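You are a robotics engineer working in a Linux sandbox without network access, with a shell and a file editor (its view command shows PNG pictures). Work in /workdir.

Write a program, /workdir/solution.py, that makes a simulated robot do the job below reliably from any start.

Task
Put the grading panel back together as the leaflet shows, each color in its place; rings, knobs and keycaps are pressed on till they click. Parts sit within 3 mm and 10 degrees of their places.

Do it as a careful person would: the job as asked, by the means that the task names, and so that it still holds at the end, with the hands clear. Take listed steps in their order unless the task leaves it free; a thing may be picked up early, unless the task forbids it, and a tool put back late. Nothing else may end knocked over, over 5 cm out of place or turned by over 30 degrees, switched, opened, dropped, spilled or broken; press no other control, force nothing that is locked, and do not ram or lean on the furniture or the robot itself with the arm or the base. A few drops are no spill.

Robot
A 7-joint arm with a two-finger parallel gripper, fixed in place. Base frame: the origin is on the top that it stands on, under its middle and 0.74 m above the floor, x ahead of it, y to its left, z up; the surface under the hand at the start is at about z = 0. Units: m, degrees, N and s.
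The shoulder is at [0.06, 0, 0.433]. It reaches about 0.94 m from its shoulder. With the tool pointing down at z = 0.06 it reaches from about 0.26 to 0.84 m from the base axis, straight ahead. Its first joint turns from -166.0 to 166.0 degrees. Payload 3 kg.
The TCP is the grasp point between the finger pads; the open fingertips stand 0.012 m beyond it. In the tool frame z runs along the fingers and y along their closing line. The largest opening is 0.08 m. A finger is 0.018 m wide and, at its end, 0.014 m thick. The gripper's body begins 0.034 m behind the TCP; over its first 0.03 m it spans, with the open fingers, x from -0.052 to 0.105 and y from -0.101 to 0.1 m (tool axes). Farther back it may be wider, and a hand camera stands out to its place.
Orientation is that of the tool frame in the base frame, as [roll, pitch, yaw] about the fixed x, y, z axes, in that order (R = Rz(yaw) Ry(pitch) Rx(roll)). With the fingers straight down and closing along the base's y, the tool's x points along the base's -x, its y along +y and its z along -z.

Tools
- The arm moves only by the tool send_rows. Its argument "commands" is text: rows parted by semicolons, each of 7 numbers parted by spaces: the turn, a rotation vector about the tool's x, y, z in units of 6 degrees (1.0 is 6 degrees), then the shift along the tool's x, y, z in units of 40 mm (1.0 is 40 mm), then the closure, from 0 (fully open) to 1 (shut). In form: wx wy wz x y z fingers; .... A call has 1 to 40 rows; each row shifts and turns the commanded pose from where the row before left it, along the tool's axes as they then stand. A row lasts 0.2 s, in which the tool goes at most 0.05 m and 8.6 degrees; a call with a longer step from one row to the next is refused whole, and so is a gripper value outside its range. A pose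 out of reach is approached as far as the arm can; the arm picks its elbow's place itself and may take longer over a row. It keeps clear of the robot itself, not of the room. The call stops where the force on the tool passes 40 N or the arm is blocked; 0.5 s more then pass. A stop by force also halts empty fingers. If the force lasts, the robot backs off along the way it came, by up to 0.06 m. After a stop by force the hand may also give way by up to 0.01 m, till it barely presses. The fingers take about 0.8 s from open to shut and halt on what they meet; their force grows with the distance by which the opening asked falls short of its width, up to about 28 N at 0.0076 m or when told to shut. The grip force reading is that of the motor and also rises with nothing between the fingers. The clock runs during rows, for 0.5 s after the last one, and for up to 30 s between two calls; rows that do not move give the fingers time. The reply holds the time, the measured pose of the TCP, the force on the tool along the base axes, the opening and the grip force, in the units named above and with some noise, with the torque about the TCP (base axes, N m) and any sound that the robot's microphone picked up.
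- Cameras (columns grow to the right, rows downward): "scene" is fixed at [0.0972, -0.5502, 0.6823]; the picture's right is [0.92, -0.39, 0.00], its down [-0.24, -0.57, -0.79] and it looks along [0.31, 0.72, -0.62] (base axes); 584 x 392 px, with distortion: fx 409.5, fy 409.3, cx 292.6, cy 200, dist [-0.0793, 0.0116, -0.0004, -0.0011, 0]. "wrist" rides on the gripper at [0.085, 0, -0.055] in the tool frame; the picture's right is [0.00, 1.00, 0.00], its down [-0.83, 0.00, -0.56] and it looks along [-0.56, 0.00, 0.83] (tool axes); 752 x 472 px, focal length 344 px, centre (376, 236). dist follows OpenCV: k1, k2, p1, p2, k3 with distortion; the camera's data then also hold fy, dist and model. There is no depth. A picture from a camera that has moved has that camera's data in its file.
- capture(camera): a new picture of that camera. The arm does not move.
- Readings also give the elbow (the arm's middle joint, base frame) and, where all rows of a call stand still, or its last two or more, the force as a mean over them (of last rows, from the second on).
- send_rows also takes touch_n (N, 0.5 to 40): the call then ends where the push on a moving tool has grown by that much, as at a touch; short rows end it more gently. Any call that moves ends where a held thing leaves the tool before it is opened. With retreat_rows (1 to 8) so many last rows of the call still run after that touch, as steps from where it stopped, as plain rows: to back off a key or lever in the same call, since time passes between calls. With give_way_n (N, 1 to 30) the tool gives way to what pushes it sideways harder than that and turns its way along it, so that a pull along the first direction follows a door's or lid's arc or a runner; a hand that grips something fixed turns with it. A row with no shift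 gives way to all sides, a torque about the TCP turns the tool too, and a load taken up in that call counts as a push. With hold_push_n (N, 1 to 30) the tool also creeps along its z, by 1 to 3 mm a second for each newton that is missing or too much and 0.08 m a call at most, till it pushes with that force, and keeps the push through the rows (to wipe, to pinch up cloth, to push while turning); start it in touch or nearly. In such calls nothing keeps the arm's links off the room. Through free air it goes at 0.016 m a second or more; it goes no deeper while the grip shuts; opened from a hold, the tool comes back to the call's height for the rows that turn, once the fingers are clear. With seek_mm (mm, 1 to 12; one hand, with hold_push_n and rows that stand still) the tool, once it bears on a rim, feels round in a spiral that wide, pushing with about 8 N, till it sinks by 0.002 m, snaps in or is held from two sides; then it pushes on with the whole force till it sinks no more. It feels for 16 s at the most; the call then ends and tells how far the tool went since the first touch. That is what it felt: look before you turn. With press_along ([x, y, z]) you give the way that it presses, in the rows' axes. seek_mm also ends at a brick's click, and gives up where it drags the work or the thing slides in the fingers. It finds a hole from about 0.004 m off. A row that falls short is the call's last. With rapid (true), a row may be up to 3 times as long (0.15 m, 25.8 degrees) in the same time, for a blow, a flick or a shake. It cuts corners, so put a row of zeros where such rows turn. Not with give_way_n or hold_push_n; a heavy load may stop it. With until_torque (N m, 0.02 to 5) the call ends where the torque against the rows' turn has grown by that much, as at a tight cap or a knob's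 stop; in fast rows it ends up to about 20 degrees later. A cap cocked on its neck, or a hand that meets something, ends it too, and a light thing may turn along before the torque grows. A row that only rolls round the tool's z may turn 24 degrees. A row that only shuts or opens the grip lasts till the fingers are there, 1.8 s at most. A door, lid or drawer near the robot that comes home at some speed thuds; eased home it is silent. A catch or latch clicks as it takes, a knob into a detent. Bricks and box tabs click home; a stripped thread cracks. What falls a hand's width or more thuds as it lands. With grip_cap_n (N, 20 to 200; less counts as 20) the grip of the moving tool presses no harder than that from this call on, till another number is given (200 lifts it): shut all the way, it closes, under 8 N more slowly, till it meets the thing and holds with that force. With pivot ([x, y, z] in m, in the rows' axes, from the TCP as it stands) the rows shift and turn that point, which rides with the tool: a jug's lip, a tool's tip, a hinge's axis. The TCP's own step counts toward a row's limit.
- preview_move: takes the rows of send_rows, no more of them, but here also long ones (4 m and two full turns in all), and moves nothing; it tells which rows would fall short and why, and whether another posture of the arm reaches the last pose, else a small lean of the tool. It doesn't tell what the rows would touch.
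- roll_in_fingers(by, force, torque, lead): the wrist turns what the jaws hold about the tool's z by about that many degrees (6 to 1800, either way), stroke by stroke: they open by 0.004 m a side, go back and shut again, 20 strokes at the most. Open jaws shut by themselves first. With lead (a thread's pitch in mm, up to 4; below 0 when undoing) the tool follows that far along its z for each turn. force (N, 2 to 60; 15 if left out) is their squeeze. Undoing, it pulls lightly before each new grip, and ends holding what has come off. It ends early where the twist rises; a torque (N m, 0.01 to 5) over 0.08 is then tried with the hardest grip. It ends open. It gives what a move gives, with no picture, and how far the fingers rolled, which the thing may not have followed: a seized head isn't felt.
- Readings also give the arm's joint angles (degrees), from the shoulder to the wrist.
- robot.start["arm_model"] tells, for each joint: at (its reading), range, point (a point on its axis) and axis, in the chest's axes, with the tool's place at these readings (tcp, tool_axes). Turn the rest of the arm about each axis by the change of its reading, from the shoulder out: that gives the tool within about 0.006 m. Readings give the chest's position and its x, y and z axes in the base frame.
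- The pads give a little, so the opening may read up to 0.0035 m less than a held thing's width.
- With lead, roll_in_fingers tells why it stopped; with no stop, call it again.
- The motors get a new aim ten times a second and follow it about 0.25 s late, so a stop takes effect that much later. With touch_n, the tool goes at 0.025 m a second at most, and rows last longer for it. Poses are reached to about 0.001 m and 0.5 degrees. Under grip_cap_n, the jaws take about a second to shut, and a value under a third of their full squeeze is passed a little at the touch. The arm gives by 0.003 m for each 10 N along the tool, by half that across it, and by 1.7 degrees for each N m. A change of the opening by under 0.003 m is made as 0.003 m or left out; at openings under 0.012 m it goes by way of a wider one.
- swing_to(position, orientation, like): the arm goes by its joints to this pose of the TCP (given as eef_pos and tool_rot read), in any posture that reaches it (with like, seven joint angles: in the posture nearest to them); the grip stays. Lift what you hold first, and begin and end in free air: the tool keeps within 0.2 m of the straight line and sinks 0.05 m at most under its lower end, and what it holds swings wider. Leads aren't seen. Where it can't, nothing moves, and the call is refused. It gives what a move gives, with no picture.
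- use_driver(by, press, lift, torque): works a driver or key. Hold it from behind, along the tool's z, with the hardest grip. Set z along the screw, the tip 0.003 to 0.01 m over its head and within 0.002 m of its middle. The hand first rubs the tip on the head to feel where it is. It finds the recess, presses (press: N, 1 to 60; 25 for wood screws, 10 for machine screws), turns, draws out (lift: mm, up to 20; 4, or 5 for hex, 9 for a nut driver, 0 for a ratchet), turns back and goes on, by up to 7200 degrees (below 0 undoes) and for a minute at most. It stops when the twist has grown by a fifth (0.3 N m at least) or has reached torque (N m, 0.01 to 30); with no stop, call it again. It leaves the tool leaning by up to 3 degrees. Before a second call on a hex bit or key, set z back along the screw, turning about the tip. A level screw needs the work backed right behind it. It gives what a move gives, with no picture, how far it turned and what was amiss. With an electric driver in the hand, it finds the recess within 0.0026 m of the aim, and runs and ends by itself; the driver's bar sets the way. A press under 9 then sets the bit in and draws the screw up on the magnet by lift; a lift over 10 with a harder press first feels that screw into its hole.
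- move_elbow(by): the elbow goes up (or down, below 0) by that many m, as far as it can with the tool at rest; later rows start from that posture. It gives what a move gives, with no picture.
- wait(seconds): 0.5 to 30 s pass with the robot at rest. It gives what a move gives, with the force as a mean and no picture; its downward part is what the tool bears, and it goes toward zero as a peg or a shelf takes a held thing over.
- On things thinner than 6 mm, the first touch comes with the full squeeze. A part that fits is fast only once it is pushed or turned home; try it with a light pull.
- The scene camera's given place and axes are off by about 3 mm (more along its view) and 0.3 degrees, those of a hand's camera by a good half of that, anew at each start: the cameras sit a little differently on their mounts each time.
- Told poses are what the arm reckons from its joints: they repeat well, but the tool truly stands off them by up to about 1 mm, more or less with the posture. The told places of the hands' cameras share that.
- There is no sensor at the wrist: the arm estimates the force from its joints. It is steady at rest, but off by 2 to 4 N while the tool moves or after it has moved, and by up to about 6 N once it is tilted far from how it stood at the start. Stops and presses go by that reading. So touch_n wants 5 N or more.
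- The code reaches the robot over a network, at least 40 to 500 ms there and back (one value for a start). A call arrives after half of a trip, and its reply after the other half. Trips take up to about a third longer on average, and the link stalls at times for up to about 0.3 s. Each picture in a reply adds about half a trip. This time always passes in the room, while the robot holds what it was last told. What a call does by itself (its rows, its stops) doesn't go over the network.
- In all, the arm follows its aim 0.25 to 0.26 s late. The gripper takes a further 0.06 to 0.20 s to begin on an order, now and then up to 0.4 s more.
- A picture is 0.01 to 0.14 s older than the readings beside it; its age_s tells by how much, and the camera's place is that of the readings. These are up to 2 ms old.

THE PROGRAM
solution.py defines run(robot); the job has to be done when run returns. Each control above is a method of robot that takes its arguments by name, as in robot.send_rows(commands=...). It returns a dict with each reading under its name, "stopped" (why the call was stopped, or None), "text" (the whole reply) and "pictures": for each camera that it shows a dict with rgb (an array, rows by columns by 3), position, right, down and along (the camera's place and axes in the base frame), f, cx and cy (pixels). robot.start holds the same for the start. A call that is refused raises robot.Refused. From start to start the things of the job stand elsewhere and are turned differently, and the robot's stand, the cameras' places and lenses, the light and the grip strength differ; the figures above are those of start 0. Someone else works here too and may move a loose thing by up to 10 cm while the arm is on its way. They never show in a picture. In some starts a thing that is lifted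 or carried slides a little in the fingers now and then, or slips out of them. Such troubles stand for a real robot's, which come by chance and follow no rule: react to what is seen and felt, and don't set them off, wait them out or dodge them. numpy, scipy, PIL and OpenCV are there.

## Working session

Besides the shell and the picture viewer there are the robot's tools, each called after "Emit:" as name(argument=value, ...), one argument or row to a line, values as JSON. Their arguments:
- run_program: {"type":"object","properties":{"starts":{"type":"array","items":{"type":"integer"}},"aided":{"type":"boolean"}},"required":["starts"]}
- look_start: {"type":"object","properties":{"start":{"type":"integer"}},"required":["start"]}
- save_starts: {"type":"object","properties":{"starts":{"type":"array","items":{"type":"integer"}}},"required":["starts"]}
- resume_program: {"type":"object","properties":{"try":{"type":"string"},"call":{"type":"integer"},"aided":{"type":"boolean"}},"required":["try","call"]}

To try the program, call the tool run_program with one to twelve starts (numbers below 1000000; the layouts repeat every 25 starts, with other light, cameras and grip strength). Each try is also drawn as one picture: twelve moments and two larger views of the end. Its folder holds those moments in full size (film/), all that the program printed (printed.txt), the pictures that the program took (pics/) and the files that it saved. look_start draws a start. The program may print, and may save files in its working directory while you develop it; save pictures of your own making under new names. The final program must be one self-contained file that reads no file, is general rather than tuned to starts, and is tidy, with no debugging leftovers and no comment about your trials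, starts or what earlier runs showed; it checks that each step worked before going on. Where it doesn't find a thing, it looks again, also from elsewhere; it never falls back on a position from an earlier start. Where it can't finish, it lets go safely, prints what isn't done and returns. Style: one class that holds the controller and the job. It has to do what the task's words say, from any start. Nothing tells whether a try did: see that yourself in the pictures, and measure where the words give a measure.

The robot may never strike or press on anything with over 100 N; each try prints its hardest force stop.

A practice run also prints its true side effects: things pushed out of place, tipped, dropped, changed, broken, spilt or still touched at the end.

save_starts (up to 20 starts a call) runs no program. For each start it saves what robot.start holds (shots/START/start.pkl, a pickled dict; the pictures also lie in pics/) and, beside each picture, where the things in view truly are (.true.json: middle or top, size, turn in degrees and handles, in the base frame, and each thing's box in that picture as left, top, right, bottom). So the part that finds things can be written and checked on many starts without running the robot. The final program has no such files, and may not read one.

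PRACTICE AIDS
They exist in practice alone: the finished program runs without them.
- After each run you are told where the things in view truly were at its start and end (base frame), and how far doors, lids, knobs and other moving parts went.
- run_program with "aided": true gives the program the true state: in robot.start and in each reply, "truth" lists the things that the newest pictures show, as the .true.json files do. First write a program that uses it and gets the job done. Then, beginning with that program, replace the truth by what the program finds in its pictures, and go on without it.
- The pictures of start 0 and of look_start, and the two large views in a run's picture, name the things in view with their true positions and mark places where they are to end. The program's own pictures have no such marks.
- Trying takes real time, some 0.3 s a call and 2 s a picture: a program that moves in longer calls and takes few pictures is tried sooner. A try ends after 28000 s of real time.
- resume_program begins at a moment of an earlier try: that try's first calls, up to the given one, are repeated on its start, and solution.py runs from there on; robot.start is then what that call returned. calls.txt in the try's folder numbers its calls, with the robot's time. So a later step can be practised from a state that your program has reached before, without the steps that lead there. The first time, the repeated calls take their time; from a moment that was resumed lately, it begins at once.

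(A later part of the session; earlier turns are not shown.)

```bash
cd /workdir; cat src/c_see.py
```

```text
    # ---------------------------------------------------------------- pictures

    def make_view(self, picture):
        """Wraps a picture of the hand camera together with the tool's pose in it."""
        rgb = np.ascontiguousarray(picture["rgb"], np.uint8)
        told = camera_axes(picture)
        view = Record(rgb=rgb, told_origin=np.array(picture["position"], float), told_axes=told,
                      focal=picture["f"], centre=np.array([picture["cx"], picture["cy"]]) - 0.5,
                      tones=cv2.GaussianBlur(tones(rgb), (0, 0), 0.8),
                      colours=cv2.GaussianBlur(opponents(rgb), (0, 0), 0.8),
                      free=np.ones(rgb.shape[:2], np.float32))
        view.tool_axes = told @ self.mount_axes.T
        view.tool = view.told_origin - view.tool_axes @ self.mount_place
        self.correct(view, self.mount_error)
        for side in (-1, 1):
            self.blank(view, view.free, finger_points(self.state["opening"], side)
                       @ view.tool_axes.T + view.tool)
        self.blank(view, view.free, box_points(PLATE, 0.02))
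        return view

    def look(self):
        return self.make_view(self.robot.capture(camera="wrist")["pictures"]["wrist"])

    @staticmethod
    def correct(view, error):
        """Moves the camera by an error of its mount, given in mm and degrees."""
        view.origin = view.told_origin + view.told_axes @ error[:3] / 1000
        view.axes = view.told_axes @ turn(error[3:], 1.0)

    @staticmethod
    def blank(view, mask, points):
        """Clears the pixels that a convex body covers."""
        points = points[(points - view.origin) @ view.axes[:, 2] > 0.01]
        if len(points):
            hull = cv2.convexHull(np.round(project(view, points)).astype(np.int32))
            cv2.fillConvexPoly(mask, hull, 0)
            cv2.polylines(mask, [hull], True, 0, 3)

    # ---------------------------------------------------------------- the panel

    @staticmethod
    def on_panel(panel, uv, height=PANEL_TOP):
        """Base-frame points of a panel (x, y, z of its foot, yaw), from places on it."""
        uv = np.asarray(uv, float)
        return (panel[:3] + uv[..., :1] * heading(panel[3]) + uv[..., 1:] * heading(panel[3] + 90)
                + height * UP)

    def panel_uv(self, points):
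        return ((points - self.panel[:3]) @ turn(UP, self.panel[3]))[..., :2]

    def seated_part(self, seat, panel=None):
        """The part of a seat as it stands once it is home."""
        panel = self.panel if panel is None else panel
        kind = KINDS[seat.kind]
        return Record(kind=seat.kind, colour=seat.colour, axes=turn(UP, panel[3]),
                      centre=self.on_panel(panel, seat.uv, kind.seated + kind.height / 2))

    @staticmethod
    def mark_pattern(form, u, v):
        """Where a mark has ink, and the surroundings that it is matched in."""
        radius = np.hypot(u, v)
        if form == "circle":
            return abs(radius - 0.0115) < 0.0013, abs(radius - 0.0116) < 0.0027
        if form == "bar":
            return (abs(u) < 0.0093) & (abs(v) < 0.0014), (abs(u) < 0.012) & (abs(v) < 0.0028)
        return (radius < 0.0035) & (radius > (0.0023 if form == "loop" else -1)), radius < 0.005

    def panel_drawing(self, pitch):
        """The panel from above in its present state, with a strip of table round it."""
        half = PANEL_HALF + 0.012
        u, v = np.meshgrid(*[np.arange(-h, h, 0.001) + 0.0005 for h in half])
        image = np.full(u.shape + (3,), 130, np.float32)
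        image[(abs(u) < PANEL_HALF[0]) & (abs(v) < PANEL_HALF[1])] = PAINT["panel"]
        for form, colour, (mu, mv) in MARKS:
            image[self.mark_pattern(form, u - mu, v - mv)[0]] = PAINT[colour]
            if form != "loop" and mv > 0:
                lower = 0.019 if form == "circle" else 0.005
                image[(abs(u - mu) < 0.009) & (abs(v - mv + lower) < 0.002)] = 125
        for seat in sorted(self.seats, key=lambda seat: seat.kind != "ring"):
            radius = np.hypot(u - seat.uv[0], v - seat.uv[1])
            if seat.done:
                image[radius < KINDS[seat.kind].width / 2] = PAINT[seat.colour]
            elif seat.kind != "ring":
                image[radius < (0.018 if seat.kind == "ball" else 0.004)] = (
                    35 if seat.kind == "ball" else 170)
        size = tuple(int(n) for n in np.round(2 * half / pitch))
        return tones(cv2.resize(image, size, interpolation=cv2.INTER_AREA))

    def match_drawing(self, view, middle, span, yaws, pitch):
        """The best (score, panel pose) for each yaw, in a square round middle."""
        drawing = cv2.GaussianBlur(self.panel_drawing(pitch), (0, 0), 0.8)
        image = cv2.GaussianBlur(view.tones, (0, 0), pitch / 0.0025)
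        mean = image.mean((0, 1))
        image = (image - mean) * view.free[..., None]
        ticks = np.arange(-span, span, pitch) + pitch / 2
        grid = np.stack(np.meshgrid(ticks, ticks), -1)
        found = []
        for yaw in yaws:
            frame = np.array([middle[0], middle[1], 0.0, yaw])
            flat = sample(image, project(view, self.on_panel(frame, grid)))
            flat[::2, ::2] += 0.05
            _, score, _, corner = cv2.minMaxLoc(cv2.matchTemplate(flat, drawing, cv2.TM_CCOEFF_NORMED))
            uv = (np.array(corner) + np.array(drawing.shape[1::-1]) / 2) * pitch - span
            found.append((score, np.r_[self.on_panel(frame, uv, 0.0), yaw]))
        return sorted(found, key=lambda item: -item[0])

    def search_panel(self, view):
        """Looks for the panel anywhere in a picture; true if its print was found."""
        middle = on_level(view, view.centre, PANEL_TOP)
        tried = []
        for _, rough in self.match_drawing(view, middle, 0.56, range(0, 360, 5), 0.004):
            if any(abs(wrap(rough[3] - yaw)) < 12 for yaw in tried):
                continue
            tried.append(rough[3])
            _, guess = self.match_drawing(view, rough, 0.19, rough[3] + np.arange(-5, 6), 0.0015)[0]
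            if self.track_panel(view, 8, guess):
                return True
            if len(tried) == 4:
                break
        return False

    def match_marks(self, view, panel, reach):
        """The places of the visible marks on the panel and their pixels."""
        free = view.free.copy()
        for seat in self.seats:
            if seat.done:
                self.blank(view, free, self.body(self.seated_part(seat, panel)))
            elif seat.kind in ("knob", "keycap"):
                half, top = POSTS[seat.kind]
                post = np.vstack([rim(half, PANEL_TOP), rim(half, top)])
                self.blank(view, free, post + self.on_panel(panel, seat.uv, 0.0))
        if self.held:
            self.blank(view, free, self.body(self.carried(view)))
        pitch = 0.0004
        margin = int(reach / pitch)
        places, pixels = [], []
        for form, colour, uv in MARKS:
            half = {"circle": 37, "bar": 31}.get(form, 13) + margin
            ticks = np.arange(-half, half + 1) * pitch
            grid = np.stack(np.meshgrid(ticks, ticks), -1)
            inner = (slice(margin, -margin),) * 2
            lookup = project(view, self.on_panel(panel, grid + uv))
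            ink, around = self.mark_pattern(form, *np.moveaxis(grid[inner], -1, 0))
            mask = around & (sample(free, lookup[inner]) > 0.99)
            if mask.sum() < (0.45 if form == "circle" else 0.6) * around.sum():
                continue
            patch = sample(view.tones, lookup) @ (tones(PAINT[colour]) - tones(PAINT["panel"]))
            pixel = np.linalg.norm(self.on_panel(panel, uv) - view.origin) / view.focal
            pattern = cv2.GaussianBlur(ink.astype(np.float32), (0, 0), max(1.0, pixel / pitch))
            scores = np.nan_to_num(cv2.matchTemplate(
                patch, pattern, cv2.TM_CCOEFF_NORMED, mask=mask.astype(np.float32)), posinf=0.0)
            _, score, _, (i, j) = cv2.minMaxLoc(scores)
            if 0.72 < score <= 1.0 and 0 < min(i, j) and max(i, j) < 2 * margin:
                shift = np.array([i + vertex(*scores[j, i - 1:i + 2]),
                                  j + vertex(*scores[j - 1:j + 2, i])]) - margin
                places.append(uv)
                pixels.append(project(view, self.on_panel(panel, uv + shift * pitch)))
        return np.reshape(places, (-1, 2)), np.reshape(pixels, (-1, 2))

    def track_panel(self, view, needed, guess=None):
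        """Refines the panel's pose from its marks; true if enough of them agree."""
        panel = self.panel if guess is None else guess
        scale = np.array([0.001, 0.001, 0.001, 0.5])
        for reach in (0.006, 0.002):
            places, pixels = self.match_marks(view, panel, reach)
            if len(places) < needed:
                return False

            def misses(step, start=panel, places=places, pixels=pixels):
                pose = start + step * scale
                seen = project(view, self.on_panel(pose, places)) - pixels
                return np.r_[seen.ravel(), (0.02, 0.02, 0.02, 0.3) * step, 300 * pose[2]]

            fit = least_squares(misses, np.zeros(4), loss="soft_l1", f_scale=0.4)
            panel = panel + fit.x * scale
        agreeing = np.linalg.norm(fit.fun[:pixels.size].reshape(-1, 2), axis=1) < 1.5
        if agreeing.sum() < max(needed, 0.6 * len(places)):
            return False
        self.panel = panel
        return True

    def fit_mount(self, sightings):
        """Solves for the error of the camera's mount from (view, places, pixels) of the marks."""
        scale = np.array([0.001, 0.001, 0.001, 1.0])
        weights = np.array([0, 0, 0.3, 0, 0.1, 0.1, 0.1, 1, 1, 1])

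        def misses(x):
            for view, places, pixels in sightings:
                self.correct(view, x[4:])
                yield project(view, self.on_panel(x[:4] * scale, places)) - pixels

        fit = least_squares(lambda x: np.r_[np.vstack(list(misses(x))).ravel(), weights * x],
                            np.r_[self.panel / scale, self.mount_error], loss="soft_l1", f_scale=0.4)
        self.panel, self.mount_error = fit.x[:4] * scale, fit.x[4:]

    # ---------------------------------------------------------------- the parts

    @staticmethod
    def body(part):
        """Points whose convex hull is the part."""
        kind = KINDS[part.kind]
        radius = kind.width / 2
        profile = kind.profile or [(radius * np.sin(a), radius * (1 - np.cos(a)))
                                   for a in np.linspace(0.2, np.pi - 0.2, 9)]
        points = [rim(half, z - kind.height / 2, part.kind == "keycap") for half, z in profile]
        return np.vstack(points) @ part.axes.T + part.centre

    def outline(self, view, part):
        """Points on the edges that a part shows, and the outward normals of their images."""
        kind = KINDS[part.kind]
        loops = []
        if part.kind == "ball":
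            sight = part.centre - view.origin
            share = kind.width / 2 / np.linalg.norm(sight)
            across = unit(np.cross(sight, view.axes[:, 0]))
            frame = np.stack([across, np.cross(unit(sight), across), unit(sight)])
            loops.append(part.centre + rim(np.sqrt(1 - share ** 2), -share) @ frame * kind.width / 2)
        else:
            upright = (view.origin - part.centre) @ part.axes[:, 2] > kind.height
            pale = part.colour in ("white", "silver")
            if not (pale and upright):
                points = self.body(part)
                hull = cv2.convexHull(project(view, points).astype(np.float32), returnPoints=False)
                loops.append(points[hull[:, 0]])
            else:
                loops += [rim(half, z - kind.height / 2) @ part.axes.T + part.centre for half, z in kind.faces]
        points, normals = [], []
        for loop in loops:
            loop = np.vstack([loop, loop[:1]])
            arc = np.r_[0, np.cumsum(np.linalg.norm(np.diff(project(view, loop), axis=0), axis=1))]
            spots = [np.stack([np.interp((np.arange(40) + at) / 40 * arc[-1], arc, coordinate)
                               for coordinate in loop.T], 1) for at in (0.2, 0.5, 0.8)]
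            before, pixels, after = (project(view, spot) for spot in spots)
            normal = unit((after - before)[:, ::-1] * (1, -1))
            points.append(spots[1])
            normals.append(normal * np.sign(np.sum(normal * (pixels - pixels.mean(0)))))
        return np.vstack(points), np.vstack(normals)

    def find_edges(self, view, part, reach):
        """For each visible outline point, the offset and strength of the edge beside it."""
        points, normals = self.outline(view, part)
        pixels = project(view, points)
        shown = sample(view.free, pixels[None])[0] > 0.99
        if part.kind == "ball":
            foot = part.centre - 0.012 * UP
            shown &= np.linalg.norm(on_level(view, pixels, foot[2]) - foot, axis=1) > 0.016
        steps = np.arange(-2 * reach - 2, 2 * reach + 3) / 2
        lines = pixels[:, None] + steps[:, None] * normals[:, None]
        along = (normals[:, ::-1] * (1, -1))[:, None]
        profiles = sum(sample(view.colours, lines + k * along) for k in (-1, 0, 1)) / 3
        slopes = (profiles[:, 2:] - profiles[:, :-2]) / (profiles[..., :1].mean(1, keepdims=True) + 25)
        coloured = part.colour in HUES.get(part.kind, ())
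        strength = np.linalg.norm(slopes * ((0.3, 1, 1) if coloured else (1, 1, 1)), axis=2)
        peaks = (strength[:, 1:-1] >= strength[:, 2:]) & (strength[:, 1:-1] >= strength[:, :-2])
        merit = peaks * np.minimum(strength[:, 1:-1], 0.08) * np.exp(-0.5 * (steps[2:-2] / reach) ** 2)
        rows, best = np.arange(len(points)), merit.argmax(1) + 1
        offsets = steps[best + 1] + vertex(*(strength[rows, best + k] for k in (-1, 0, 1))) / 2
        found = strength[rows, best] * (merit.max(1) > 0) * shown
        return Record(points=points, normals=normals, offsets=offsets, strength=found, shown=shown)

    def fit_part(self, view, part, freedoms, reaches=(4, 3, 2, 2)):
        """Fits a part to the edges in a picture.

        A freedom is (shift, turn, spread): what one unit of it does to the part, and by how
        many units it may be off. A last freedom lets blur swell the outline. The result's
        quality is the share of the outline with an edge.
        """
        part = Record(kind=part.kind, colour=part.colour, centre=part.centre, axes=part.axes)
        shifts, turns, spreads = (np.array(column, float) for column in zip(*freedoms, (NONE, NONE, SWELL)))
        total = np.zeros(len(spreads))
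        for reach in reaches:
            edges = self.find_edges(view, part, reach)
            motions = shifts[:, None] + np.cross(np.radians(turns)[:, None], edges.points - part.centre)
            moves = project(view, edges.points + motions) - project(view, edges.points)
            slopes = (moves * edges.normals).sum(2).T
            slopes[:, -1] = 1
            offsets, step = edges.offsets - total[-1], np.zeros(len(spreads))
            for tolerance in (reach, reach / 2, reach / 3):
                weights = (edges.strength / (edges.strength + 0.04)
                           / (1 + ((offsets - slopes @ step) / tolerance) ** 2) ** 2)
                step = np.linalg.solve((slopes.T * weights) @ slopes + np.diag(spreads ** -2.0),
                                       (slopes.T * weights) @ offsets - total / spreads ** 2)
            total += step
            part.centre = part.centre + step @ shifts
            part.axes = turn(step @ turns, 1.0) @ part.axes
        edges = self.find_edges(view, part, 3)
        slack = max(0.7, 0.0004 * view.focal / np.linalg.norm(part.centre - view.origin))
        support = np.minimum(edges.strength / 0.03, 1) * np.exp(-0.5 * (edges.offsets / slack) ** 2)
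        part.shown = edges.shown.mean()
        part.quality = support.sum() / max(edges.shown.sum(), 0.6 * len(support))
        return part

    def fit_loose(self, view, part, reaches):
        """Fits a resting part, which may slide, turn about the vertical and lie a little deeper."""
        freedoms = [((0.001, 0, 0), NONE, 20), ((0, 0.001, 0), NONE, 20),
                    (0.001 * unit(part.centre - view.origin), NONE, 3 if part.kind == "ring" else 1)]
        if part.kind == "keycap":
            freedoms.append((NONE, UP, 30))
        fit = self.fit_part(view, part, freedoms, reaches)
        fit.centre = on_level(view, project(view, fit.centre), part.centre[2])
        return fit

    def trust(self, view, part):
        """How sure it is that a fitted part is a real one, and no print or piece of cable.

        A real part has its outline, plain ground round it and, if it is a ball, a shadow under it.
        """
        kind = KINDS[part.kind]
        pixels = project(view, np.vstack([self.body(part), part.centre + rim(0.42 * kind.width, -kind.height / 2)]))
        ways = rim(1.0, 0.0, count=48)[:, :2]
        border = pixels[(pixels @ ways.T).argmax(0)]
        scale = view.focal / np.linalg.norm(part.centre - view.origin)
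        around = np.stack([border + ways * (2.5 + scale * gap) for gap in (0.002, 0.005, 0.008, 0.011)])
        shown = sample(view.free, around) > 0.99
        if shown.mean() < 0.5:
            return 0.0
        slopes = [(sample(view.tones, around + step) - sample(view.tones, around - step)) / 2 for step in np.eye(2)]
        clutter = np.percentile(np.linalg.norm(np.dstack(slopes), axis=2)[shown], 80)
        trust = part.quality * np.interp(clutter, (0.035, 0.07), (1.0, 0.4))
        if part.kind == "ball":
            foot = part.centre - kind.height / 2 * UP
            pixels = project(view, self.outline(view, part)[0])
            pixels += 2.0 * unit(pixels - pixels.mean(0))
            nearest = np.argsort(np.linalg.norm(on_level(view, pixels, foot[2]) - foot, axis=1))[:8]
            shadow = (np.median(sample(view.tones, around)[shown][:, 0])
                      - np.median(sample(view.tones, pixels[None, nearest])[0, :, 0]))
            trust *= np.interp(shadow, (0.05, 0.2), (0.4, 1.0))
        return trust

    def shade(self, view, part):
        """The colour of a part's face and of what lies round it."""
        kind = KINDS[part.kind]
        spread = 0.75 if part.kind == "ring" else 0.5
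        lift = 0.0 if part.kind == "ball" else kind.height / 2
        face = part.centre + rim(spread * kind.width / 2, lift)
        ground = part.centre + rim(kind.width / 2 + 0.018, -kind.height / 2)
        colours = []
        for points in (face, ground):
            pixels = project(view, points)[None]
            shown = sample(view.free, pixels)[0] > 0.99
            values = sample(view.rgb, pixels)[0][shown]
            colours.append(np.median(values, axis=0) if len(values) else np.ones(3))
        return colours

    def name_colour(self, view, part):
        """The colour of a fitted part, or None if no such part has it."""
        face, ground = self.shade(view, part)
        hue, saturation, _ = cv2.cvtColor(np.float32(face)[None, None], cv2.COLOR_RGB2HSV)[0, 0]
        part.lightness = face.mean() / max(ground.mean(), 1.0)
        if saturation > 0.33 and part.kind in HUES:
            hues = {**HUES["knob"], **HUES["keycap"]}
            colour = min(hues, key=lambda name: abs(wrap(hues[name] - hue)))
            return colour if colour in HUES[part.kind] else None
        if part.kind == "ball" and (saturation < 0.33 or part.lightness < 0.5):
            return "grey"
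        if saturation < 0.33 and part.kind == "ring":
            return "silver"
        return "white" if part.kind == "knob" and part.lightness > 1.05 else None

    def colour_guesses(self, view, floor):
        """Rough places of coloured knobs and keycaps, from patches of their hues."""
        hsv = cv2.cvtColor(cv2.GaussianBlur(view.rgb, (0, 0), 1).astype(np.float32), cv2.COLOR_RGB2HSV)
        vivid = (hsv[..., 1] > 0.36) & (hsv[..., 2] > 25) & (view.free > 0)
        names = [(kind, colour) for kind in HUES for colour in HUES[kind]]
        nearest = np.argmin([abs(wrap(hsv[..., 0] - HUES[kind][colour])) for kind, colour in names], 0)
        for index, (kind, colour) in enumerate(names):
            mask = cv2.morphologyEx(np.uint8(vivid & (nearest == index)), cv2.MORPH_OPEN, np.ones((3, 3)))
            _, _, stats, middles = cv2.connectedComponentsWithStats(mask)
            for area, pixel in zip(stats[1:, cv2.CC_STAT_AREA], middles[1:]):
                centre = on_level(view, pixel, floor + KINDS[kind].height / 2)
                depth = (centre - view.origin) @ view.axes[:, 2]
                if 0.3 < area / (0.02 * view.focal / depth) ** 2 < 3.0:
                    yield [Record(kind=kind, colour=colour, centre=centre, axes=turn(UP, yaw))
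                           for yaw in ((0, 22, 45, 67) if kind == "keycap" else (0,))]

    def round_guesses(self, view, kind, floor):
        """Rough places of balls, rings or white knobs, from the circles that they show."""
        image = cv2.GaussianBlur(view.tones, (0, 0), 0.8)
        slopes = (cv2.Sobel(image, cv2.CV_32F, 1, 0) + 1j * cv2.Sobel(image, cv2.CV_32F, 0, 1)) / 8
        energy = (abs(slopes) ** 2).sum(2)
        doubled = (slopes ** 2).sum(2) / (energy + 0.007 ** 2) * view.free
        field = np.float32(np.dstack([doubled.real, doubled.imag]))
        busy = cv2.blur(np.float32(energy / (energy + 0.04 ** 2)), (5, 5))
        shape = KINDS[kind]
        radii, height = ([shape.width / 2], shape.height / 2) if kind == "ball" else (
            [half for half, _ in shape.faces], shape.faces[0][1])
        pixels = np.float32(np.stack(np.meshgrid(*[np.arange(0, n, 2) for n in busy.shape[::-1]]), -1))
        centres = on_level(view, pixels, floor + height)
        sight = centres - view.origin
        axes, spokes = np.eye(3)[:2], np.float32(rim(1.0, 0.0, count=20))
        if kind == "ball":
            across = unit(np.cross(sight, UP))
            axes, spokes = [across, np.cross(unit(sight), across)], spokes[spokes[:, 1] < 0.7]
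        a, b = (np.float32(project(view, centres + 0.001 * axis) - pixels) * 1000 for axis in axes)
        scores = np.zeros(pixels.shape[:2], np.float32)
        for cos, sin, _ in spokes:
            spoke = a * cos + b * sin
            x, y = np.moveaxis(unit(b * cos - a * sin), -1, 0)
            for radius in radii:
                value = sample(field, pixels + radius * spoke)
                scores -= (value[..., 0] * (x * x - y * y) + value[..., 1] * 2 * x * y) / len(radii)
            scores -= 0.6 * sample(busy, pixels + (radii[0] + 0.01) * spoke)
        scores *= (np.linalg.norm(sight, axis=2) < 0.7) / len(spokes)
        peaks = (scores == cv2.dilate(scores, np.ones((3, 3)))) & (scores > 0.3)
        colour = {"ball": "grey", "ring": "silver", "knob": "white"}[kind]
        for index in np.argsort(-scores[peaks])[:25]:
            centre = centres[peaks][index] + (shape.height / 2 - height) * UP
            yield [Record(kind=kind, colour=colour, centre=centre, axes=np.eye(3))]

    def detect(self, view):
        """The loose parts in a picture, the surest first."""
        wanted = {(seat.kind, seat.colour) for seat in self.seats if not seat.done}
        guesses = [([part], (8, 5, 3, 2, 2) if np.linalg.norm(part.centre - view.origin) < 0.2 else (3, 2, 2))
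                   for part in self.parts if sample(view.free, project(view, part.centre)[None, None]) > 0.99]
        guesses += [(starts, (4, 3, 2, 2)) for starts in self.colour_guesses(view, TRAY_FLOOR)]
        for kind, colours in (("ball", ("black", "grey", "white")), ("ring", ("silver",)), ("knob", ("white",))):
            if any((kind, colour) in wanted for colour in colours):
                guesses += [(starts, (2, 2, 2)) for starts in self.round_guesses(view, kind, TRAY_FLOOR)]
        fits = []
        for starts, reaches in guesses:
            if self.on_table(starts[0].centre) and np.linalg.norm(starts[0].centre - view.origin) < 0.7:
                fit = max((self.fit_loose(view, start, reaches) for start in starts), key=lambda fit: fit.quality)
                colour = fit.quality > 0.45 and fit.shown > 0.6 and self.name_colour(view, fit)
                if colour == fit.colour or (colour and fit.kind == "ball"):
                    fit.trust = self.trust(view, fit)
                    fits.append(fit)
        found = []
        for fit in sorted(fits, key=lambda fit: -fit.trust):
            if fit.trust > 0.3 and not any(self.overlap(fit, other) for other in found):
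                found.append(fit)
        return found

    @staticmethod
    def overlap(part, other, margin=0.0):
        room = 0.4 * (KINDS[part.kind].width + KINDS[other.kind].width) + margin
        return np.linalg.norm((part.centre - other.centre)[:2]) < room

    def in_sight(self, view, part):
        """Whether a picture would show all of a part, from near enough."""
        sight = part.centre - view.origin
        border = project(view, part.centre + 1.2 * (self.body(part) - part.centre))
        return (np.linalg.norm(sight) < 0.65 and unit(sight)[2] < -0.55
                and sample(view.free, border[None]).min() > 0.99)

    def on_table(self, point):
        """Whether a loose part could rest on the table at this point."""
        if polar(point)[0] > 1.0 or (np.all(point[:2] > np.add(PLATE[0][:2], 0.02))
                                     and np.all(point[:2] < np.subtract(PLATE[1][:2], 0.02))):
            return False
        return self.panel is None or np.any(abs(self.panel_uv(point)) > PANEL_HALF)
```

```bash
cd /workdir; cat src/d_search.py src/e_plan.py
```

```text
    # ---------------------------------------------------------------- looking round

    @staticmethod
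    def lookout(target, twist=180):
        """A high pose from which the camera sees a point on the table."""
        distance, bearing = polar(target)
        stand = np.clip(distance - 0.12, 0.35, 0.52)
        lean = CAMERA_PITCH - np.degrees(np.arctan2(distance - stand + 0.10, SURVEY_HEIGHT + 0.08))
        return tool_pose(np.r_[SHOULDER[:2], SURVEY_HEIGHT] + stand * heading(bearing), bearing + twist,
                         np.clip(lean, 0, 40) * (twist == 180))

    def scan(self, around):
        """Yields pictures from high up that cover the table, beginning near a point.

        Each scan takes them from other places than the one before.
        """
        offset = wrap(11.0 * self.scans, 25)
        self.scans += 1
        targets = [(SHOULDER + distance * heading(bearing + offset))[:2]
                   for distance, step in ((0.22, 30), (0.52, 25), (0.72, 25)) for bearing in range(-75, 76, step)]
        for target in sorted(targets, key=lambda target: np.linalg.norm(target - around[:2])):
            self.swing(self.lookout(target))
            if not self.held and self.closure < 1:
                self.set_opening(0.0)
            yield self.look()

    def search_table(self, around):
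        if not any(self.search_panel(view) for _ in range(2) for view in self.scan(around)):
            raise RuntimeError("the panel was not found")

    def panel_views(self, twists):
        """Yields pictures from over the panel, from several sides, in which its pose was found."""
        for twist in twists:
            yaw = polar(self.panel)[1] + twist
            pose = in_open(tool_pose(np.r_[self.panel[:2], 0.19] + 0.02 * heading(yaw), yaw, 12))
            if self.in_reach(self.route(pose)):
                self.travel(pose)
                view = self.look()
                if self.track_panel(view, 6) or self.search_panel(view):
                    yield view

    def refind_panel(self):
        if not any(self.panel_views((180, 260, 100, 340))):
            self.search_table(self.panel)

    def calibrate(self):
        """Finds how the camera sits on the hand, from pictures of the panel from four sides."""
        sightings = [(view, *self.match_marks(view, self.panel, 0.002))
                     for view in self.panel_views((100, 180, 260, 340))]
        if len(sightings) < 2:
            raise RuntimeError("the panel was not seen well enough")
        self.fit_mount(sightings)
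        for view, _, _ in sightings:
            self.note(view)

    def note(self, view):
        """Brings the list of loose parts up to date with a picture."""
        found, unseen = [], self.parts
        for fit in self.detect(view):
            fit.origin, fit.range = view.origin, np.linalg.norm(fit.centre - view.origin)
            part = next((part for part in unseen if self.same(part, fit)), None) or self.new_part()
            unseen = [other for other in unseen if other is not part]
            if fit.range < 1.3 * part.range:
                vars(part).update(vars(fit))
            part.sightings = [fit] + [sighting for sighting in part.sightings[:5]
                                      if np.linalg.norm(sighting.origin - view.origin) > 0.04]
            part.sure = part.sure or self.confirmed(part)
            if part.kind == "ball":
                lightness = np.median([sighting.lightness for sighting in part.sightings])
                part.colour = "black" if lightness < 0.55 else "grey" if lightness < 1.05 else "white"
            found.append(part)
        self.parts = found + [part for part in unseen if not self.in_sight(view, part)]

    @staticmethod
    def new_part(**known):
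        return Record(**{"range": np.inf, "sure": False, "sightings": [], "failed_grips": [], **known})

    @staticmethod
    def same(part, other):
        return (part.kind == other.kind and (part.kind == "ball" or part.colour == other.colour)
                and np.linalg.norm((part.centre - other.centre)[:2]) < 0.01)

    @staticmethod
    def confirmed(part):
        """Whether good sightings from well apart put a part on the table, unlike a print on the leaflet."""
        normal, moment = 1e-6 * np.eye(3), np.zeros(3)
        for sighting in part.sightings:
            if sighting.trust > 0.5:
                ray = unit(sighting.centre - sighting.origin)
                weight = (np.eye(3) - np.outer(ray, ray)) / (0.0004 + 0.0015 * sighting.range) ** 2
                normal += weight
                moment += weight @ (sighting.centre - part.centre)
        rise, doubt = np.linalg.solve(normal, moment)[2], np.sqrt(np.linalg.inv(normal)[2, 2])
        part.rise, part.doubt = rise, doubt
        return doubt < 0.005 and -0.012 < rise < 0.008

    def sure_parts(self, seat):
        """The confirmed loose parts that belong on a seat."""
        return [part for part in self.parts if part.sure and self.belongs(part, seat)]

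    @staticmethod
    def belongs(part, seat):
        return (part.kind, part.colour) == (seat.kind, seat.colour)

    def missing(self, seats):
        """Those of the seats for which too few parts are known."""
        return [seat for seat in seats
                if len(self.sure_parts(seat)) < sum(self.belongs(other, seat) for other in seats)]

    def survey(self, seats, around):
        """Looks over the table till a part for each of these seats is known."""
        views = self.scan(around)
        while self.missing(seats) and (view := next(views, None)):
            self.note(view)

    # ---------------------------------------------------------------- planning grips

    @staticmethod
    def grip_pose(part, yaw, lean):
        """The pose at which the pads lie on a part's axis, the fingertips just over its foot."""
        kind = KINDS[part.kind]
        if part.kind == "keycap":
            yaw += wrap(np.degrees(np.arctan2(part.axes[1, 0], part.axes[0, 0])) - yaw, 90)
        pad = 0.009 * (np.cos(np.radians(lean)) + abs(np.sin(np.radians(lean))))
        return backed(tool_pose(part.centre + (kind.tips + pad - kind.height / 2) * UP, yaw, lean), 0.003)

    def standing_parts(self):
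        """The loose parts that the hand has to keep clear of."""
        return [part for part in self.parts if part.sure or part.trust > 0.6]

    def obstacles(self, target):
        """Upright cylinders round what stands near a target, as rows of x, y, radius and top."""
        rows = [[*self.on_panel(self.panel, seat.uv)[:2], *POSTS[seat.kind]]
                for seat in self.seats if seat.kind in POSTS and not seat.done]
        for part in self.standing_parts() + [self.seated_part(seat) for seat in self.seats if seat.done]:
            kind = KINDS[part.kind]
            radius = kind.width * (0.62 if part.kind == "keycap" else 0.5)
            rows.append([*part.centre[:2], radius, part.centre[2] + kind.height / 2])
        rows = np.reshape(rows, (-1, 4))
        distance = np.linalg.norm(rows[:, :2] - target.centre[:2], axis=1)
        return rows[(distance > 0.008) & (distance < 0.2)]

    def clearance(self, target, pose, gap):
        """The least room round the hand, open for a part, on its way in to a pose."""
        opening = KINDS[target.kind].width + 2 * gap
        fingers = np.vstack([finger_points(opening, side, 0.006) for side in (-1, 1)])
        hand = np.vstack([box_points(box, 0.008) for box in HAND])
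        points = np.vstack([fingers, hand]) @ pose.axes.T + pose.position
        way = np.vstack([points[::3] + step for step in (0.015 * UP, -0.03 * pose.axes[:, 2])] + [points])
        rooms = [off_plate(way), np.hypot(*(way[way[:, 2] > PLATE[0][2]] - SHOULDER).T[:2]).min() - TRUNK]
        low = points[points[:, 2] < 0.065]
        for x, y, radius, top in self.obstacles(target):
            rooms.append(np.maximum(np.hypot(low[:, 0] - x, low[:, 1] - y) - radius, low[:, 2] - top).min())
        beside = (abs(self.panel_uv(points)) - PANEL_HALF).max(1)
        over_panel = np.maximum(beside, points[:, 2] - PANEL_TOP)
        rooms.append(over_panel.min() + 0.008 * (beside[0] < 0))
        rooms.append(min(over_panel[len(fingers):].min(), points[len(fingers):, 2].min() - TRAY_FLOOR))
        return min(rooms)

    def hidden(self, target, pose):
        """Whether the robot's plate would hide a target from the camera with the tool at a pose."""
        return off_plate(np.linspace(pose.position + pose.axes @ self.mount_place, target.centre, 30)) < 0.008

    def grips(self, target, gap, leans=LEANS):
        """The poses at which the hand has room to hold a part, the easiest first."""
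        poses = []
        for lean in leans:
            for yaw in range(0, 360, 90 if target.kind == "keycap" else 15):
                pose = self.grip_pose(target, yaw, lean)
                if 80 < pose.twist < 375 and wrist_line(pose)[0] < 0.708 and cramp(pose) < 4:
                    room = self.clearance(target, pose, gap)
                    pose.target, pose.gap = target, gap
                    pose.cost = (abs(lean) / 10 + 0.5 * (lean < 0) + abs(pose.twist - 180) / 180
                                 + max(0.0, 0.01 - room) / 0.004 + cramp(pose)
                                 + self.hidden(target, pose) + 3 * self.hidden(target, backed(pose, HOVER)))
                    if room > 0.002:
                        poses.append(pose)
        return sorted(poses, key=lambda pose: pose.cost)

    def reachable(self, pose):
        """Whether the arm gets to a grip by way of its hovering pose, with a little to spare."""
        if not hasattr(pose, "reachable"):
            pose.reachable = self.in_reach(self.route(backed(pose, HOVER)) + [
                shifted(pose, 0.015 * UP), pose, shifted(pose, -0.003 * UP)])
        return pose.reachable

    def pair(self, picks, places):
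        """The easiest pick for which there is a place with the same lean."""
        pairs = [(pick, place) for pick in picks for place in places if pick.lean == place.lean]
        for pick, place in sorted(pairs, key=lambda pair: pair[0].cost + pair[1].cost):
            if self.reachable(pick) and self.reachable(place):
                return pick
        return None

    def pick_grips(self, part):
        """The poses for taking a loose part; those like one that has failed count as hard."""
        picks = self.grips(part, PICK_GAP) or self.grips(part, RELEASE_GAP)
        for pick in picks:
            pick.cost += 2 * sum(abs(wrap(pick.yaw - grip.yaw, 180)) < 25 for grip in part.failed_grips)
        return picks

    def seat_grips(self, seat):
        """The poses for holding a part on its seat; steep leans only if nothing else reaches it."""
        places = self.grips(self.seated_part(seat), RELEASE_GAP)
        gentle = [place for place in places if abs(place.lean) <= 28]
        return gentle if any(map(self.reachable, gentle)) else places

    def spot_grips(self, part, leans):
        """The poses for standing a part where an earlier one stood, best in easy reach."""
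        targets = [Record(kind=part.kind, colour=part.colour, axes=turn(UP, polar(spot.centre)[1]),
                          centre=spot.centre + (KINDS[part.kind].height - KINDS[spot.kind].height) / 2 * UP)
                   for spot in self.free_spots if (spot.kind == "ball") == (part.kind == "ball")]
        targets = [target for target in targets if self.is_free(target)]
        easy = [target for target in targets if 0.25 < polar(target.centre)[0] < 0.72] or targets
        nearest = sorted(easy, key=lambda target: np.linalg.norm(target.centre - part.centre))[:4]
        return sorted((pose for target in nearest for pose in self.grips(target, PICK_GAP, leans)),
                      key=lambda pose: pose.cost)

    def is_free(self, target):
        return self.on_table(target.centre) and not any(
            self.overlap(target, part, 0.01) for part in self.standing_parts())
```

```bash
cd /workdir; cat src/f_job.py; cat dev/x_log.py; cat dev/sm.sh dev/lg.sh dev/build.py
```

```text
    # ---------------------------------------------------------------- handling a part

    def carried(self, view):
        """The held part as it should stand in a picture."""
        return Record(kind=self.held.kind, colour=self.held.colour, axes=view.tool_axes @ self.held.axes,
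                      centre=view.tool + view.tool_axes @ self.held.centre)

    def holding_pose(self, target, yaw):
        """The pose at which the held part stands where the target does."""
        pose = self.grip_pose(target, yaw, self.held.lean)
        return tool_pose(target.centre - pose.axes @ self.held.centre, pose.yaw, pose.lean)

    def forget(self, part):
        self.parts = [other for other in self.parts if other is not part]

    def reach_for(self, part, grip):
        """Looks at a part from just above and brings the open fingers round it; returns its fit."""
        gap = grip.gap
        self.closure = 1 - (KINDS[part.kind].width + 2 * gap) / FULL_OPENING
        self.travel(backed(grip, HOVER))
        above = self.look()
        self.note(above)
        if all(other is not part for other in self.parts):
            raise RuntimeError("the part is no longer where it was seen")
        grip = self.grip_pose(part, grip.yaw, grip.lean)
        if self.clearance(part, grip, gap) < 0:
            raise RuntimeError("something stands in the hand's way")
        self.move(backed(grip, 0.035), grip, touch_n=10)
        if np.linalg.norm(self.aim.position - grip.position) > 0.004:
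            raise RuntimeError("the hand met something on its way to the part")
        if self.hidden(part, grip):
            return part
        freedoms = [(0.001 * unit(part.centre - above.origin), NONE, 4),
                    ((0.001, 0, 0), NONE, 0.3), ((0, 0.001, 0), NONE, 0.3)]
        fit = self.fit_part(self.look(), part, freedoms, (8, 5, 3, 2, 2))
        if fit.quality < 0.35:
            self.forget(part)
            raise RuntimeError("the part is not between the fingers")
        grip = self.grip_pose(fit, grip.yaw, grip.lean)
        if np.linalg.norm(self.measured().position - grip.position) > 0.0015:
            self.move(grip, touch_n=10)
        return fit

    def pick_up(self, part, grip):
        """Takes a loose part and lifts it."""
        self.last_place = part.centre
        part.failed_grips.append(grip)
        fit = self.reach_for(part, grip)
        self.set_opening(0.0)
        if not -0.0035 < self.state["opening"] - KINDS[part.kind].width < 0.002:
            raise RuntimeError("the fingers did not close on the part as they should")
        now, grip = self.measured(), self.grip_pose(fit, grip.yaw, grip.lean)
        self.held = Record(kind=part.kind, colour=part.colour, lean=grip.lean, sightings=part.sightings, tries=0,
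                           centre=now.axes.T @ (fit.centre - now.position) * (1, 0, 1),
                           axes=grip.axes.T @ turn(UP, grip.yaw))
        self.forget(part)
        self.free_spots.append(fit)
        self.go(shifted(backed(grip, 0.006), 0.006 * UP), backed(grip, HOVER))

    def let_go(self):
        """Opens the fingers and backs the hand away."""
        width = KINDS[self.held.kind].width if self.held else self.state["opening"]
        self.held = None
        self.set_opening(width + 2 * RELEASE_GAP)
        self.move(backed(self.aim, HOVER))

    def set_down(self):
        """Stands the held part on a free spot, to be taken anew."""
        held = self.held
        part = Record(kind=held.kind, colour=held.colour, centre=self.aim.position)
        place = next(filter(self.reachable, self.spot_grips(part, [held.lean])), None)
        if place is None:
            raise RuntimeError("there is no free spot for the part")
        self.travel(backed(place, HOVER))
        self.note(self.look())
        if not self.is_free(place.target):
            raise RuntimeError("the spot for the part is taken")
        pose = self.holding_pose(place.target, place.yaw)
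        self.go(shifted(pose, 0.015 * UP))
        self.lower(shifted(pose, -0.006 * UP))
        self.let_go()
        self.last_place = place.target.centre
        self.parts.append(self.new_part(**vars(place.target), sure=True, sightings=held.sightings))

    def lower(self, pose):
        """Goes slowly down toward a pose till the held part bears on something."""
        self.move(pose, stride=0.0015, touch_n=6)

    def press(self, force, seek):
        """Pushes straight down with a force, first feeling round for the post if seek is given."""
        options = {"seek_mm": seek} if seek else {}
        self.send(self.still(5 if seek else 10), hold_push_n=force,
                  press_along=(self.aim.axes.T @ -UP).tolist(), **options)
        self.aim = self.measured()

    def holds_fast(self):
        """Tries the held part with a light pull; a loose one comes up off its seat."""
        self.send(self.still(3))
        self.move(shifted(self.aim, 0.012 * UP), stride=0.001, touch_n=7)
        return bool(self.state["stopped"]) and self.state["wrist_force"][2] < -6

    def ball_in_well(self, seat):
        """Whether a picture shows a ball in a well; an empty one is darker than even the black ball."""
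        view = self.look()
        ball = self.fit_part(view, self.seated_part(seat), [(0.001 * axis, NONE, 0.7) for axis in np.eye(3)])
        face, ground = self.shade(view, ball)
        self.well = ball.quality, face.mean() / ground.mean()
        return ball.quality > 0.7 or face.mean() > 0.35 * ground.mean()

    def hover_at(self, seat):
        """Brings the held part over its seat and returns the grip to put it on with, if there is one."""
        places = self.grips(self.seated_part(seat), RELEASE_GAP, [self.held.lean])
        place = next(filter(self.reachable, places), None)
        if place:
            self.travel(backed(shifted(place, 0.02 * UP), 0.035))
        return place

    def put_on(self, seat, place):
        """Sets the held part on its seat and presses it till it clicks."""
        kind = KINDS[seat.kind]
        self.held.tries += 1
        home = self.holding_pose(self.seated_part(seat), place.yaw)
        above = shifted(home, (kind.entry + 0.008) * UP)
        self.go(above)
        self.settle(above)
        if seat.kind == "ball":
            self.lower(shifted(home, 0.009 * UP))
            self.let_go()
            seat.done = self.ball_in_well(seat)
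            return
        self.clicked = False
        self.lower(shifted(home, -0.003 * UP))
        for force, seek in kind.presses:
            if not self.clicked:
                self.press(force, seek)
        if not (self.clicked or self.holds_fast()):
            raise RuntimeError("the part did not click")
        seat.done = True
        self.let_go()

    def draw_panel_out(self, seat):
        """Eases one end of the panel off the table by its ring and draws it away from the robot."""
        ring = min(self.steps[1], key=lambda ring: abs(ring.uv[0] - seat.uv[0]))
        grip = ring.done and next(filter(self.reachable, self.seat_grips(ring)), None)
        if self.panel_shifted or not grip:
            return
        self.closure = 1 - (KINDS["ring"].width + 2 * PICK_GAP) / FULL_OPENING
        self.travel(backed(grip, HOVER))
        if not self.track_panel(self.look(), 2):
            self.refind_panel()
            raise RuntimeError("the panel was not where it had been")
        grip = self.grip_pose(self.seated_part(ring), grip.yaw, grip.lean)
        self.go(backed(grip, 0.03), grip, touch_n=10)
        self.set_opening(0.0)
        self.panel_shifted = True
        goal = shifted(grip, PANEL_SHIFT * heading(polar(self.seated_part(seat).centre)[1]))
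        self.move(shifted(grip, 0.008 * UP), shifted(goal, 0.008 * UP), goal, stride=0.002)
        self.let_go()
        self.refind_panel()

    # ---------------------------------------------------------------- the job

    def fetch(self, seat):
        """Picks up a part for a seat, if it can with a lean of the hand that suits the seat."""
        self.survey([seat], self.last_place)
        parts = sorted(self.sure_parts(seat), key=lambda part: (len(part.failed_grips) // 2,
                                                                abs(polar(part.centre)[0] - 0.45)))
        if not parts:
            raise RuntimeError("the part was not found")
        places = self.seat_grips(seat)
        if not any(place.cost < 6 and self.reachable(place) for place in places):
            self.draw_panel_out(seat)
            places = self.seat_grips(seat)
        if not any(map(self.reachable, places)):
            raise RuntimeError("the seat is out of reach")
        for part in parts:
            picks = self.pick_grips(part)
            pick = self.pair(picks, places) or self.pair(picks, self.spot_grips(part, {pick.lean for pick in picks}))
            if pick:
                self.pick_up(part, pick)
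                self.held.suits = any(place.lean == pick.lean for place in places)
                return
        self.last_place = parts[0].centre
        raise RuntimeError("no grip on the part is in reach")

    def deliver(self, seat):
        """Puts the held part on its seat, or sets it down if it has to be gripped anew."""
        place = self.belongs(self.held, seat) and self.held.suits and self.held.tries < 2 and self.hover_at(seat)
        if place and not self.track_panel(self.look(), 2):
            self.refind_panel()
            place = self.hover_at(seat)
        if place:
            self.put_on(seat, place)
        else:
            self.set_down()

    def get_clear(self):
        """Takes the hand up from whatever it is at."""
        if self.aim.position[2] < 0.07:
            if self.held:
                self.move(shifted(self.aim, 0.015 * UP), backed(shifted(self.aim, 0.02 * UP), 0.035))
            else:
                self.let_go()
        self.swing(self.lookout(self.last_place))

    def fill(self, seat):
        """Brings a part to a seat, starting over where something goes amiss."""
        for _ in range(5):
            try:
                if not self.held:
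                    self.fetch(seat)
                self.deliver(seat)
            except (RuntimeError, self.robot.Refused) as trouble:
                print(f"{seat.colour} {seat.kind}: {trouble}")
                self.recover()
            if seat.done:
                return

    def recover(self):
        with suppress(RuntimeError, self.robot.Refused):
            self.get_clear()
            self.note(self.look())

    def ready(self, seat):
        """Whether a seat is still bare and, if it is a ring's, its ball is in."""
        return not seat.done and not (seat.kind == "ring" and any(
            ball.uv == seat.uv and not ball.done for ball in self.steps[0]))

    def assemble(self):
        """Finds the panel and the parts and goes through the leaflet's steps."""
        if not self.search_panel(self.make_view(self.robot.start["pictures"]["wrist"])):
            self.search_table(self.aim.position)
        self.calibrate()
        self.survey(self.seats, self.panel)
        for step in self.steps:
            if step[0].kind != "ball":
                step = sorted(step, key=lambda seat: polar(self.seated_part(seat).centre)[0])
            for seat in 2 * step:
                if self.ready(seat):
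                    self.fill(seat)
        for seat in filter(self.ready, self.seats):
            self.fill(seat)

    def finish(self):
        """Sets down what is still held, takes the hand up and tells what is not done."""
        for _ in range(3):
            if self.held:
                with suppress(RuntimeError, self.robot.Refused):
                    self.get_clear()
                    self.set_down()
        with suppress(RuntimeError, self.robot.Refused):
            if self.panel is not None:
                self.last_place = self.panel
            self.get_clear()
            self.look()
        for seat in self.seats:
            if not seat.done:
                print(f"Not done: a {seat.colour} {seat.kind} is not on its seat.")

    def run(self):
        try:
            self.assemble()
        except (RuntimeError, self.robot.Refused) as trouble:
            print(f"Stopped: {trouble}")
        self.finish()


def run(robot):
    PanelJob(robot).run()
import json as _json, time as _time, pickle as _pickle, traceback as _tb
_log=open('log.txt','w')
def _L(*a): print(*a,file=_log); _log.flush()
import builtins as _b
def print(*a,**k):
    if 'file' in k: _b.print(*a,**k)
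    else:
        _b.print('PRINT',*a,file=_log); _log.flush()
        if str(a[0]).startswith(('Not done','Stopped','calls')): _b.print(*a)
def _r(x,n=1): return [round(float(v),n) for v in np.ravel(x)]
_KNOWN=('stopped','text','t','eef_pos','tool_rot','wrist_force','wrist_torque','opening','grip_force','joint angles','elbow',"joints allow a turn about the tool's z of",'chest position','chest axes','truth','pictures','mean force','stops so far')
class _Proxy:
    def __init__(s,r): s.r=r; s.start=r.start; s.Refused=r.Refused; s.n=0; s.truth=None; s.pics=0; s.known={}
    def __getattr__(s,name):
        def call(**k):
            s.n+=1
            try: r=getattr(s.r,name)(**k)
            except s.Refused as e: _L(s.n,name,'REFUSED',e); raise
            o={a:(b if not isinstance(b,list) else _r(b,2)) for a,b in k.items() if a!='commands'}
            if name=='capture':
                s.truth=r.get('truth'); _L(s.n,'capture')
                T=s.truth or []
                if isinstance(T,dict): T=T.get('things',[])
                for t in T:
                    old=s.known.setdefault(t['name'],[])
                    if all(np.linalg.norm(np.array(t['centre'])-o)>.004 for o in old):
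                        old.append(np.array(t['centre']))
                        if s.n>35 and (t['centre'][2]<.026 or t['tilt']>8): _L('   TRUTH new',t['name'],t['centre'],t['yaw'],t['tilt'])
            elif name=='preview_move': _L(s.n,'preview',len(k['commands'].split(';')),'ok' if 'fall short' not in r['text'] else r['text'][:260].replace('\n',' '))
            else: _L(s.n,name,len(k.get('commands','').split(';')),o,'t',r['t'],_r(np.array(r['eef_pos'])*1e3),r['tool_rot'],'F',r['wrist_force'],'op',r['opening'],r['grip_force'],'J',[int(j) for j in r['joint angles']],(r['stopped'] or '')[:110],{a:b for a,b in r.items() if a not in _KNOWN and not a.startswith('stopped')} or '')
            return r
        return call
def _wrap(name,before=None,after=None):
    f=getattr(PanelJob,name)
    def g(self,*a,**k):
        if before: before(self,*a,**k)
        r=f(self,*a,**k)
        if after: after(self,r,*a,**k)
        return r
    setattr(PanelJob,name,g)
def _P(p): return 'pose %s yaw %.0f twist %.0f lean %.0f'%(_r(p.position*1e3),p.yaw,p.twist,p.lean)
def _near(J,c):
    T=J.robot.truth or []
    if isinstance(T,dict): T=T.get('things',[])
    T=[t for t in T if np.linalg.norm(np.array(t['centre'])-c)<.025]
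    return [(t['name'],t['centre'],t['yaw'],t['tilt']) for t in T]
_wrap('fill',lambda J,s:_L('=== FILL',s.kind,s.colour,s.uv,_r(J.seated_part(s).centre*1e3)))
_wrap('pick_up',lambda J,p,g:_L('-- pick',p.kind,p.colour,_r(p.centre*1e3),_P(g)),lambda J,r,p,g:_L('   held',_r(J.held.centre*1e3,2),'hover',_r(p.centre*1e3),'q %.2f'%getattr(p,'quality',-1),'close',_r(J.free_spots[-1].centre*1e3),'q %.2f'%getattr(J.free_spots[-1],'quality',-1),'L',_r([s.lightness for s in p.sightings],2)))
_wrap('put_on',lambda J,s,g,*a:_L('-- put',_P(g)),lambda J,r,s,g,*a:_L('   done',s.done,_r(J.well,2) if s.kind=='ball' else ''))
_wrap('set_down',lambda J:_L('-- set_down'))
_wrap('recover',lambda J:_L('!! recover',_tb.format_exc().strip().splitlines()[-1]))
_wrap('draw_panel_out',lambda J,s:_L('!! draw panel'))
_wrap('refind_panel',lambda J:_L('!! refind panel'))
_wrap('holds_fast',lambda J:_L('!! pull test'))
_wrap('track_panel',None,lambda J,r,*a,**k:_L('   panel',r,None if J.panel is None else _r(J.panel*[1e3,1e3,1e3,1],2)))
_wrap('note',None,lambda J,r,v:_L('   note',len(J.parts),'sure',sum(p.sure for p in J.parts),'missing',[(s.colour,s.kind) for s in J.missing([s for s in J.seats if not s.done])][:5]))
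_wrap('calibrate',None,lambda J,r:_L('   mount',_r(J.mount_error,2)))
_states=[]
def _after_look(J,v):
    J.robot.pics+=1
    _states.append(dict(call=J.robot.n,state={a:b for a,b in J.state.items() if a not in('pictures','text','truth')},panel=J.panel,err=J.mount_error,held=J.held and dict(vars(J.held)),done=[s.done for s in J.seats],parts=[dict(vars(p),failed_grips=[]) for p in J.parts],truth=J.robot.truth))
_wrap('look',None,_after_look)
def _inhand(J,v):
    if J.held:
        c=J.carried(v); T=[t for t in _near(J,c.centre) if J.held.kind in t[0]]
        if T: _L('   inhand',T[0][0],_r(np.array(T[0][1])*1e3-c.centre*1e3,0),'tilt',T[0][3])
_wrap('look',None,_inhand)
_run=run
def run(robot):
    t=_time.time(); p=_Proxy(robot)
    try: _run(p)
    except Exception: _L(_tb.format_exc()); raise
    finally:
        _pickle.dump(_states,open('states.pkl','wb')); print('calls',p.n,'pics',p.pics,'real %.0f s'%(_time.time()-t))
#!/bin/bash
# summary of a batch
for d in /workdir/runs/$1_*; do echo "${d##*_}: $(grep -E '^PRINT|^!! (refind|draw|pull)|^-- set_down|^Traceback|^!! ' $d/log.txt | grep -v -E 'calls|!! recover' | sed 's/PRINT //' | cut -c1-90 | sort | uniq -c | awk '{$1=$1};1' | tr '\n' ';') $(grep -E '^   inhand' $d/log.txt | python3 -c "
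import sys,re,numpy as np
L=[l.strip() for l in sys.stdin]; D=np.array([eval(re.search(r'\[.*?\]',l).group()) for l in L]).reshape(-1,3)
m=np.median(D,0) if len(D) else 0
print([l[7:] for l,d in zip(L,D) if abs(d[2]-m[2])>3 or np.hypot(*(d-m)[:2])>3.7 or int(l.split()[-1])>6] or '')")"; done
grep -H -B1 "passed its limit" /workdir/runs/$1_*/log.txt | grep "passed its" | grep -v "hold_push_n': 22" | cut -c14-200
#!/bin/bash
# lg.sh run pattern before after
grep -n -v -E "^[0-9]+ (preview .* ok|capture)" $1/log.txt | grep -m${5:-1} -B$3 -A$4 -E "$2" | cut -c1-${W:-215}
import sys,glob
src=''.join(open(f).read() for f in sorted(glob.glob('/workdir/src/?_*.py')))
for extra in sys.argv[1:]: src+='\n'+open(extra).read()
compile(src,'s','exec')
open('/workdir/solution.py','w').write(src)
print(len(src.splitlines()),'lines')
```

```bash
cd /workdir; dev/sm.sh 015; ls runs/015_start89 runs/015_start89/film | head -40; grep -n -E "TRUTH new|PRINT|FILL ring" runs/015_start89/log.txt | head -40
```

```text
start120: 1 !! draw panel;1 !! refind panel;2 -- set_down; 
start79:  
start81: 1 -- set_down; 
start83: 2 -- set_down; ['black trackball [2.0, 2.0, -3.0] tilt 1']
start84: 2 -- set_down; 
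start86: 3 -- set_down;1 yellow keycap: stopped in row 10: the arm was blocked; the commanded pose is now the measu; ['yellow keycap [-1.0, 0.0, 0.0] tilt 8']
start88:  
start89: 1 -- set_down;1 Not done: a silver ring is not on its seat.;1 silver ring: the part is no longer where it was seen;2 silver ring: the part slipped out of the fingers;12 silver ring: the part was not found; ['teal keycap [-3.0, 2.0, 0.0] tilt 0']
start90: 2 -- set_down; 
start91:  
start94: 2 -- set_down; ['trackball ring [2.0, -0.0, -3.0] tilt 6']
start95: 1 !! draw panel;1 !! refind panel;2 -- set_down;1 silver ring: the part is not between the fingers; 
/015_start81/log.txt:92 send_rows 1 {} t 132.9 [155.6, 423.2, 42.8] [180.0, 0.0, -105.0] F [-0.7, -0.1, -0.1] op 0.0581 0.1 J [76, 37, 0, 141, -2, 0, 4] stopped in row 1: the force on the
runs/015_start89:
calls.txt
film
film.png
log.txt
pics
printed.txt
solution.py
states.pkl

runs/015_start89/film:
00_0s.png
01_53s.png
02_93s.png
03_152s.png
04_241s.png
05_388s.png
06_538s.png
07_739s.png
08_912s.png
09_1123s.png
10_1319s.png
11_1561s.png
67:   TRUTH new black trackball [0.397, 0.416, 0.029] 58.0 24
119:=== FILL ring silver (0.092, -0.047) [225.1, 480.5, 33.6]
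144:=== FILL ring silver (0.0, -0.047) [310.6, 448.2, 33.3]
170:=== FILL ring silver (-0.092, -0.047) [396.3, 414.8, 33.1]
184:   TRUTH new trackball ring [0.114, 0.752, 0.007] -16.0 0
186:PRINT silver ring: the part is no longer where it was seen
213:PRINT silver ring: the part slipped out of the fingers
218:   TRUTH new trackball ring [0.109, 0.691, 0.007] -19.0 0
243:PRINT silver ring: the part slipped out of the fingers
248:   TRUTH new trackball ring [0.159, 0.64, 0.017] -7.0 12
310:PRINT silver ring: the part was not found
375:PRINT silver ring: the part was not found
380:=== FILL ring silver (-0.092, -0.047) [396.3, 414.8, 33.1]
441:PRINT silver ring: the part was not found
506:PRINT silver ring: the part was not found
571:PRINT silver ring: the part was not found
636:PRINT silver ring: the part was not found
701:PRINT silver ring: the part was not found
960:   TRUTH new yellow keycap [0.339, 0.119, 0.012] -66.0 0
1076:=== FILL ring silver (-0.092, -0.047) [395.1, 412.1, 33.3]
1139:PRINT silver ring: the part was not found
1204:PRINT silver ring: the part was not found
1269:PRINT silver ring: the part was not found
1334:PRINT silver ring: the part was not found
1399:PRINT silver ring: the part was not found
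1406:PRINT Not done: a silver ring is not on its seat.
1407:PRINT calls 927 pics 340 real 1372 s
```

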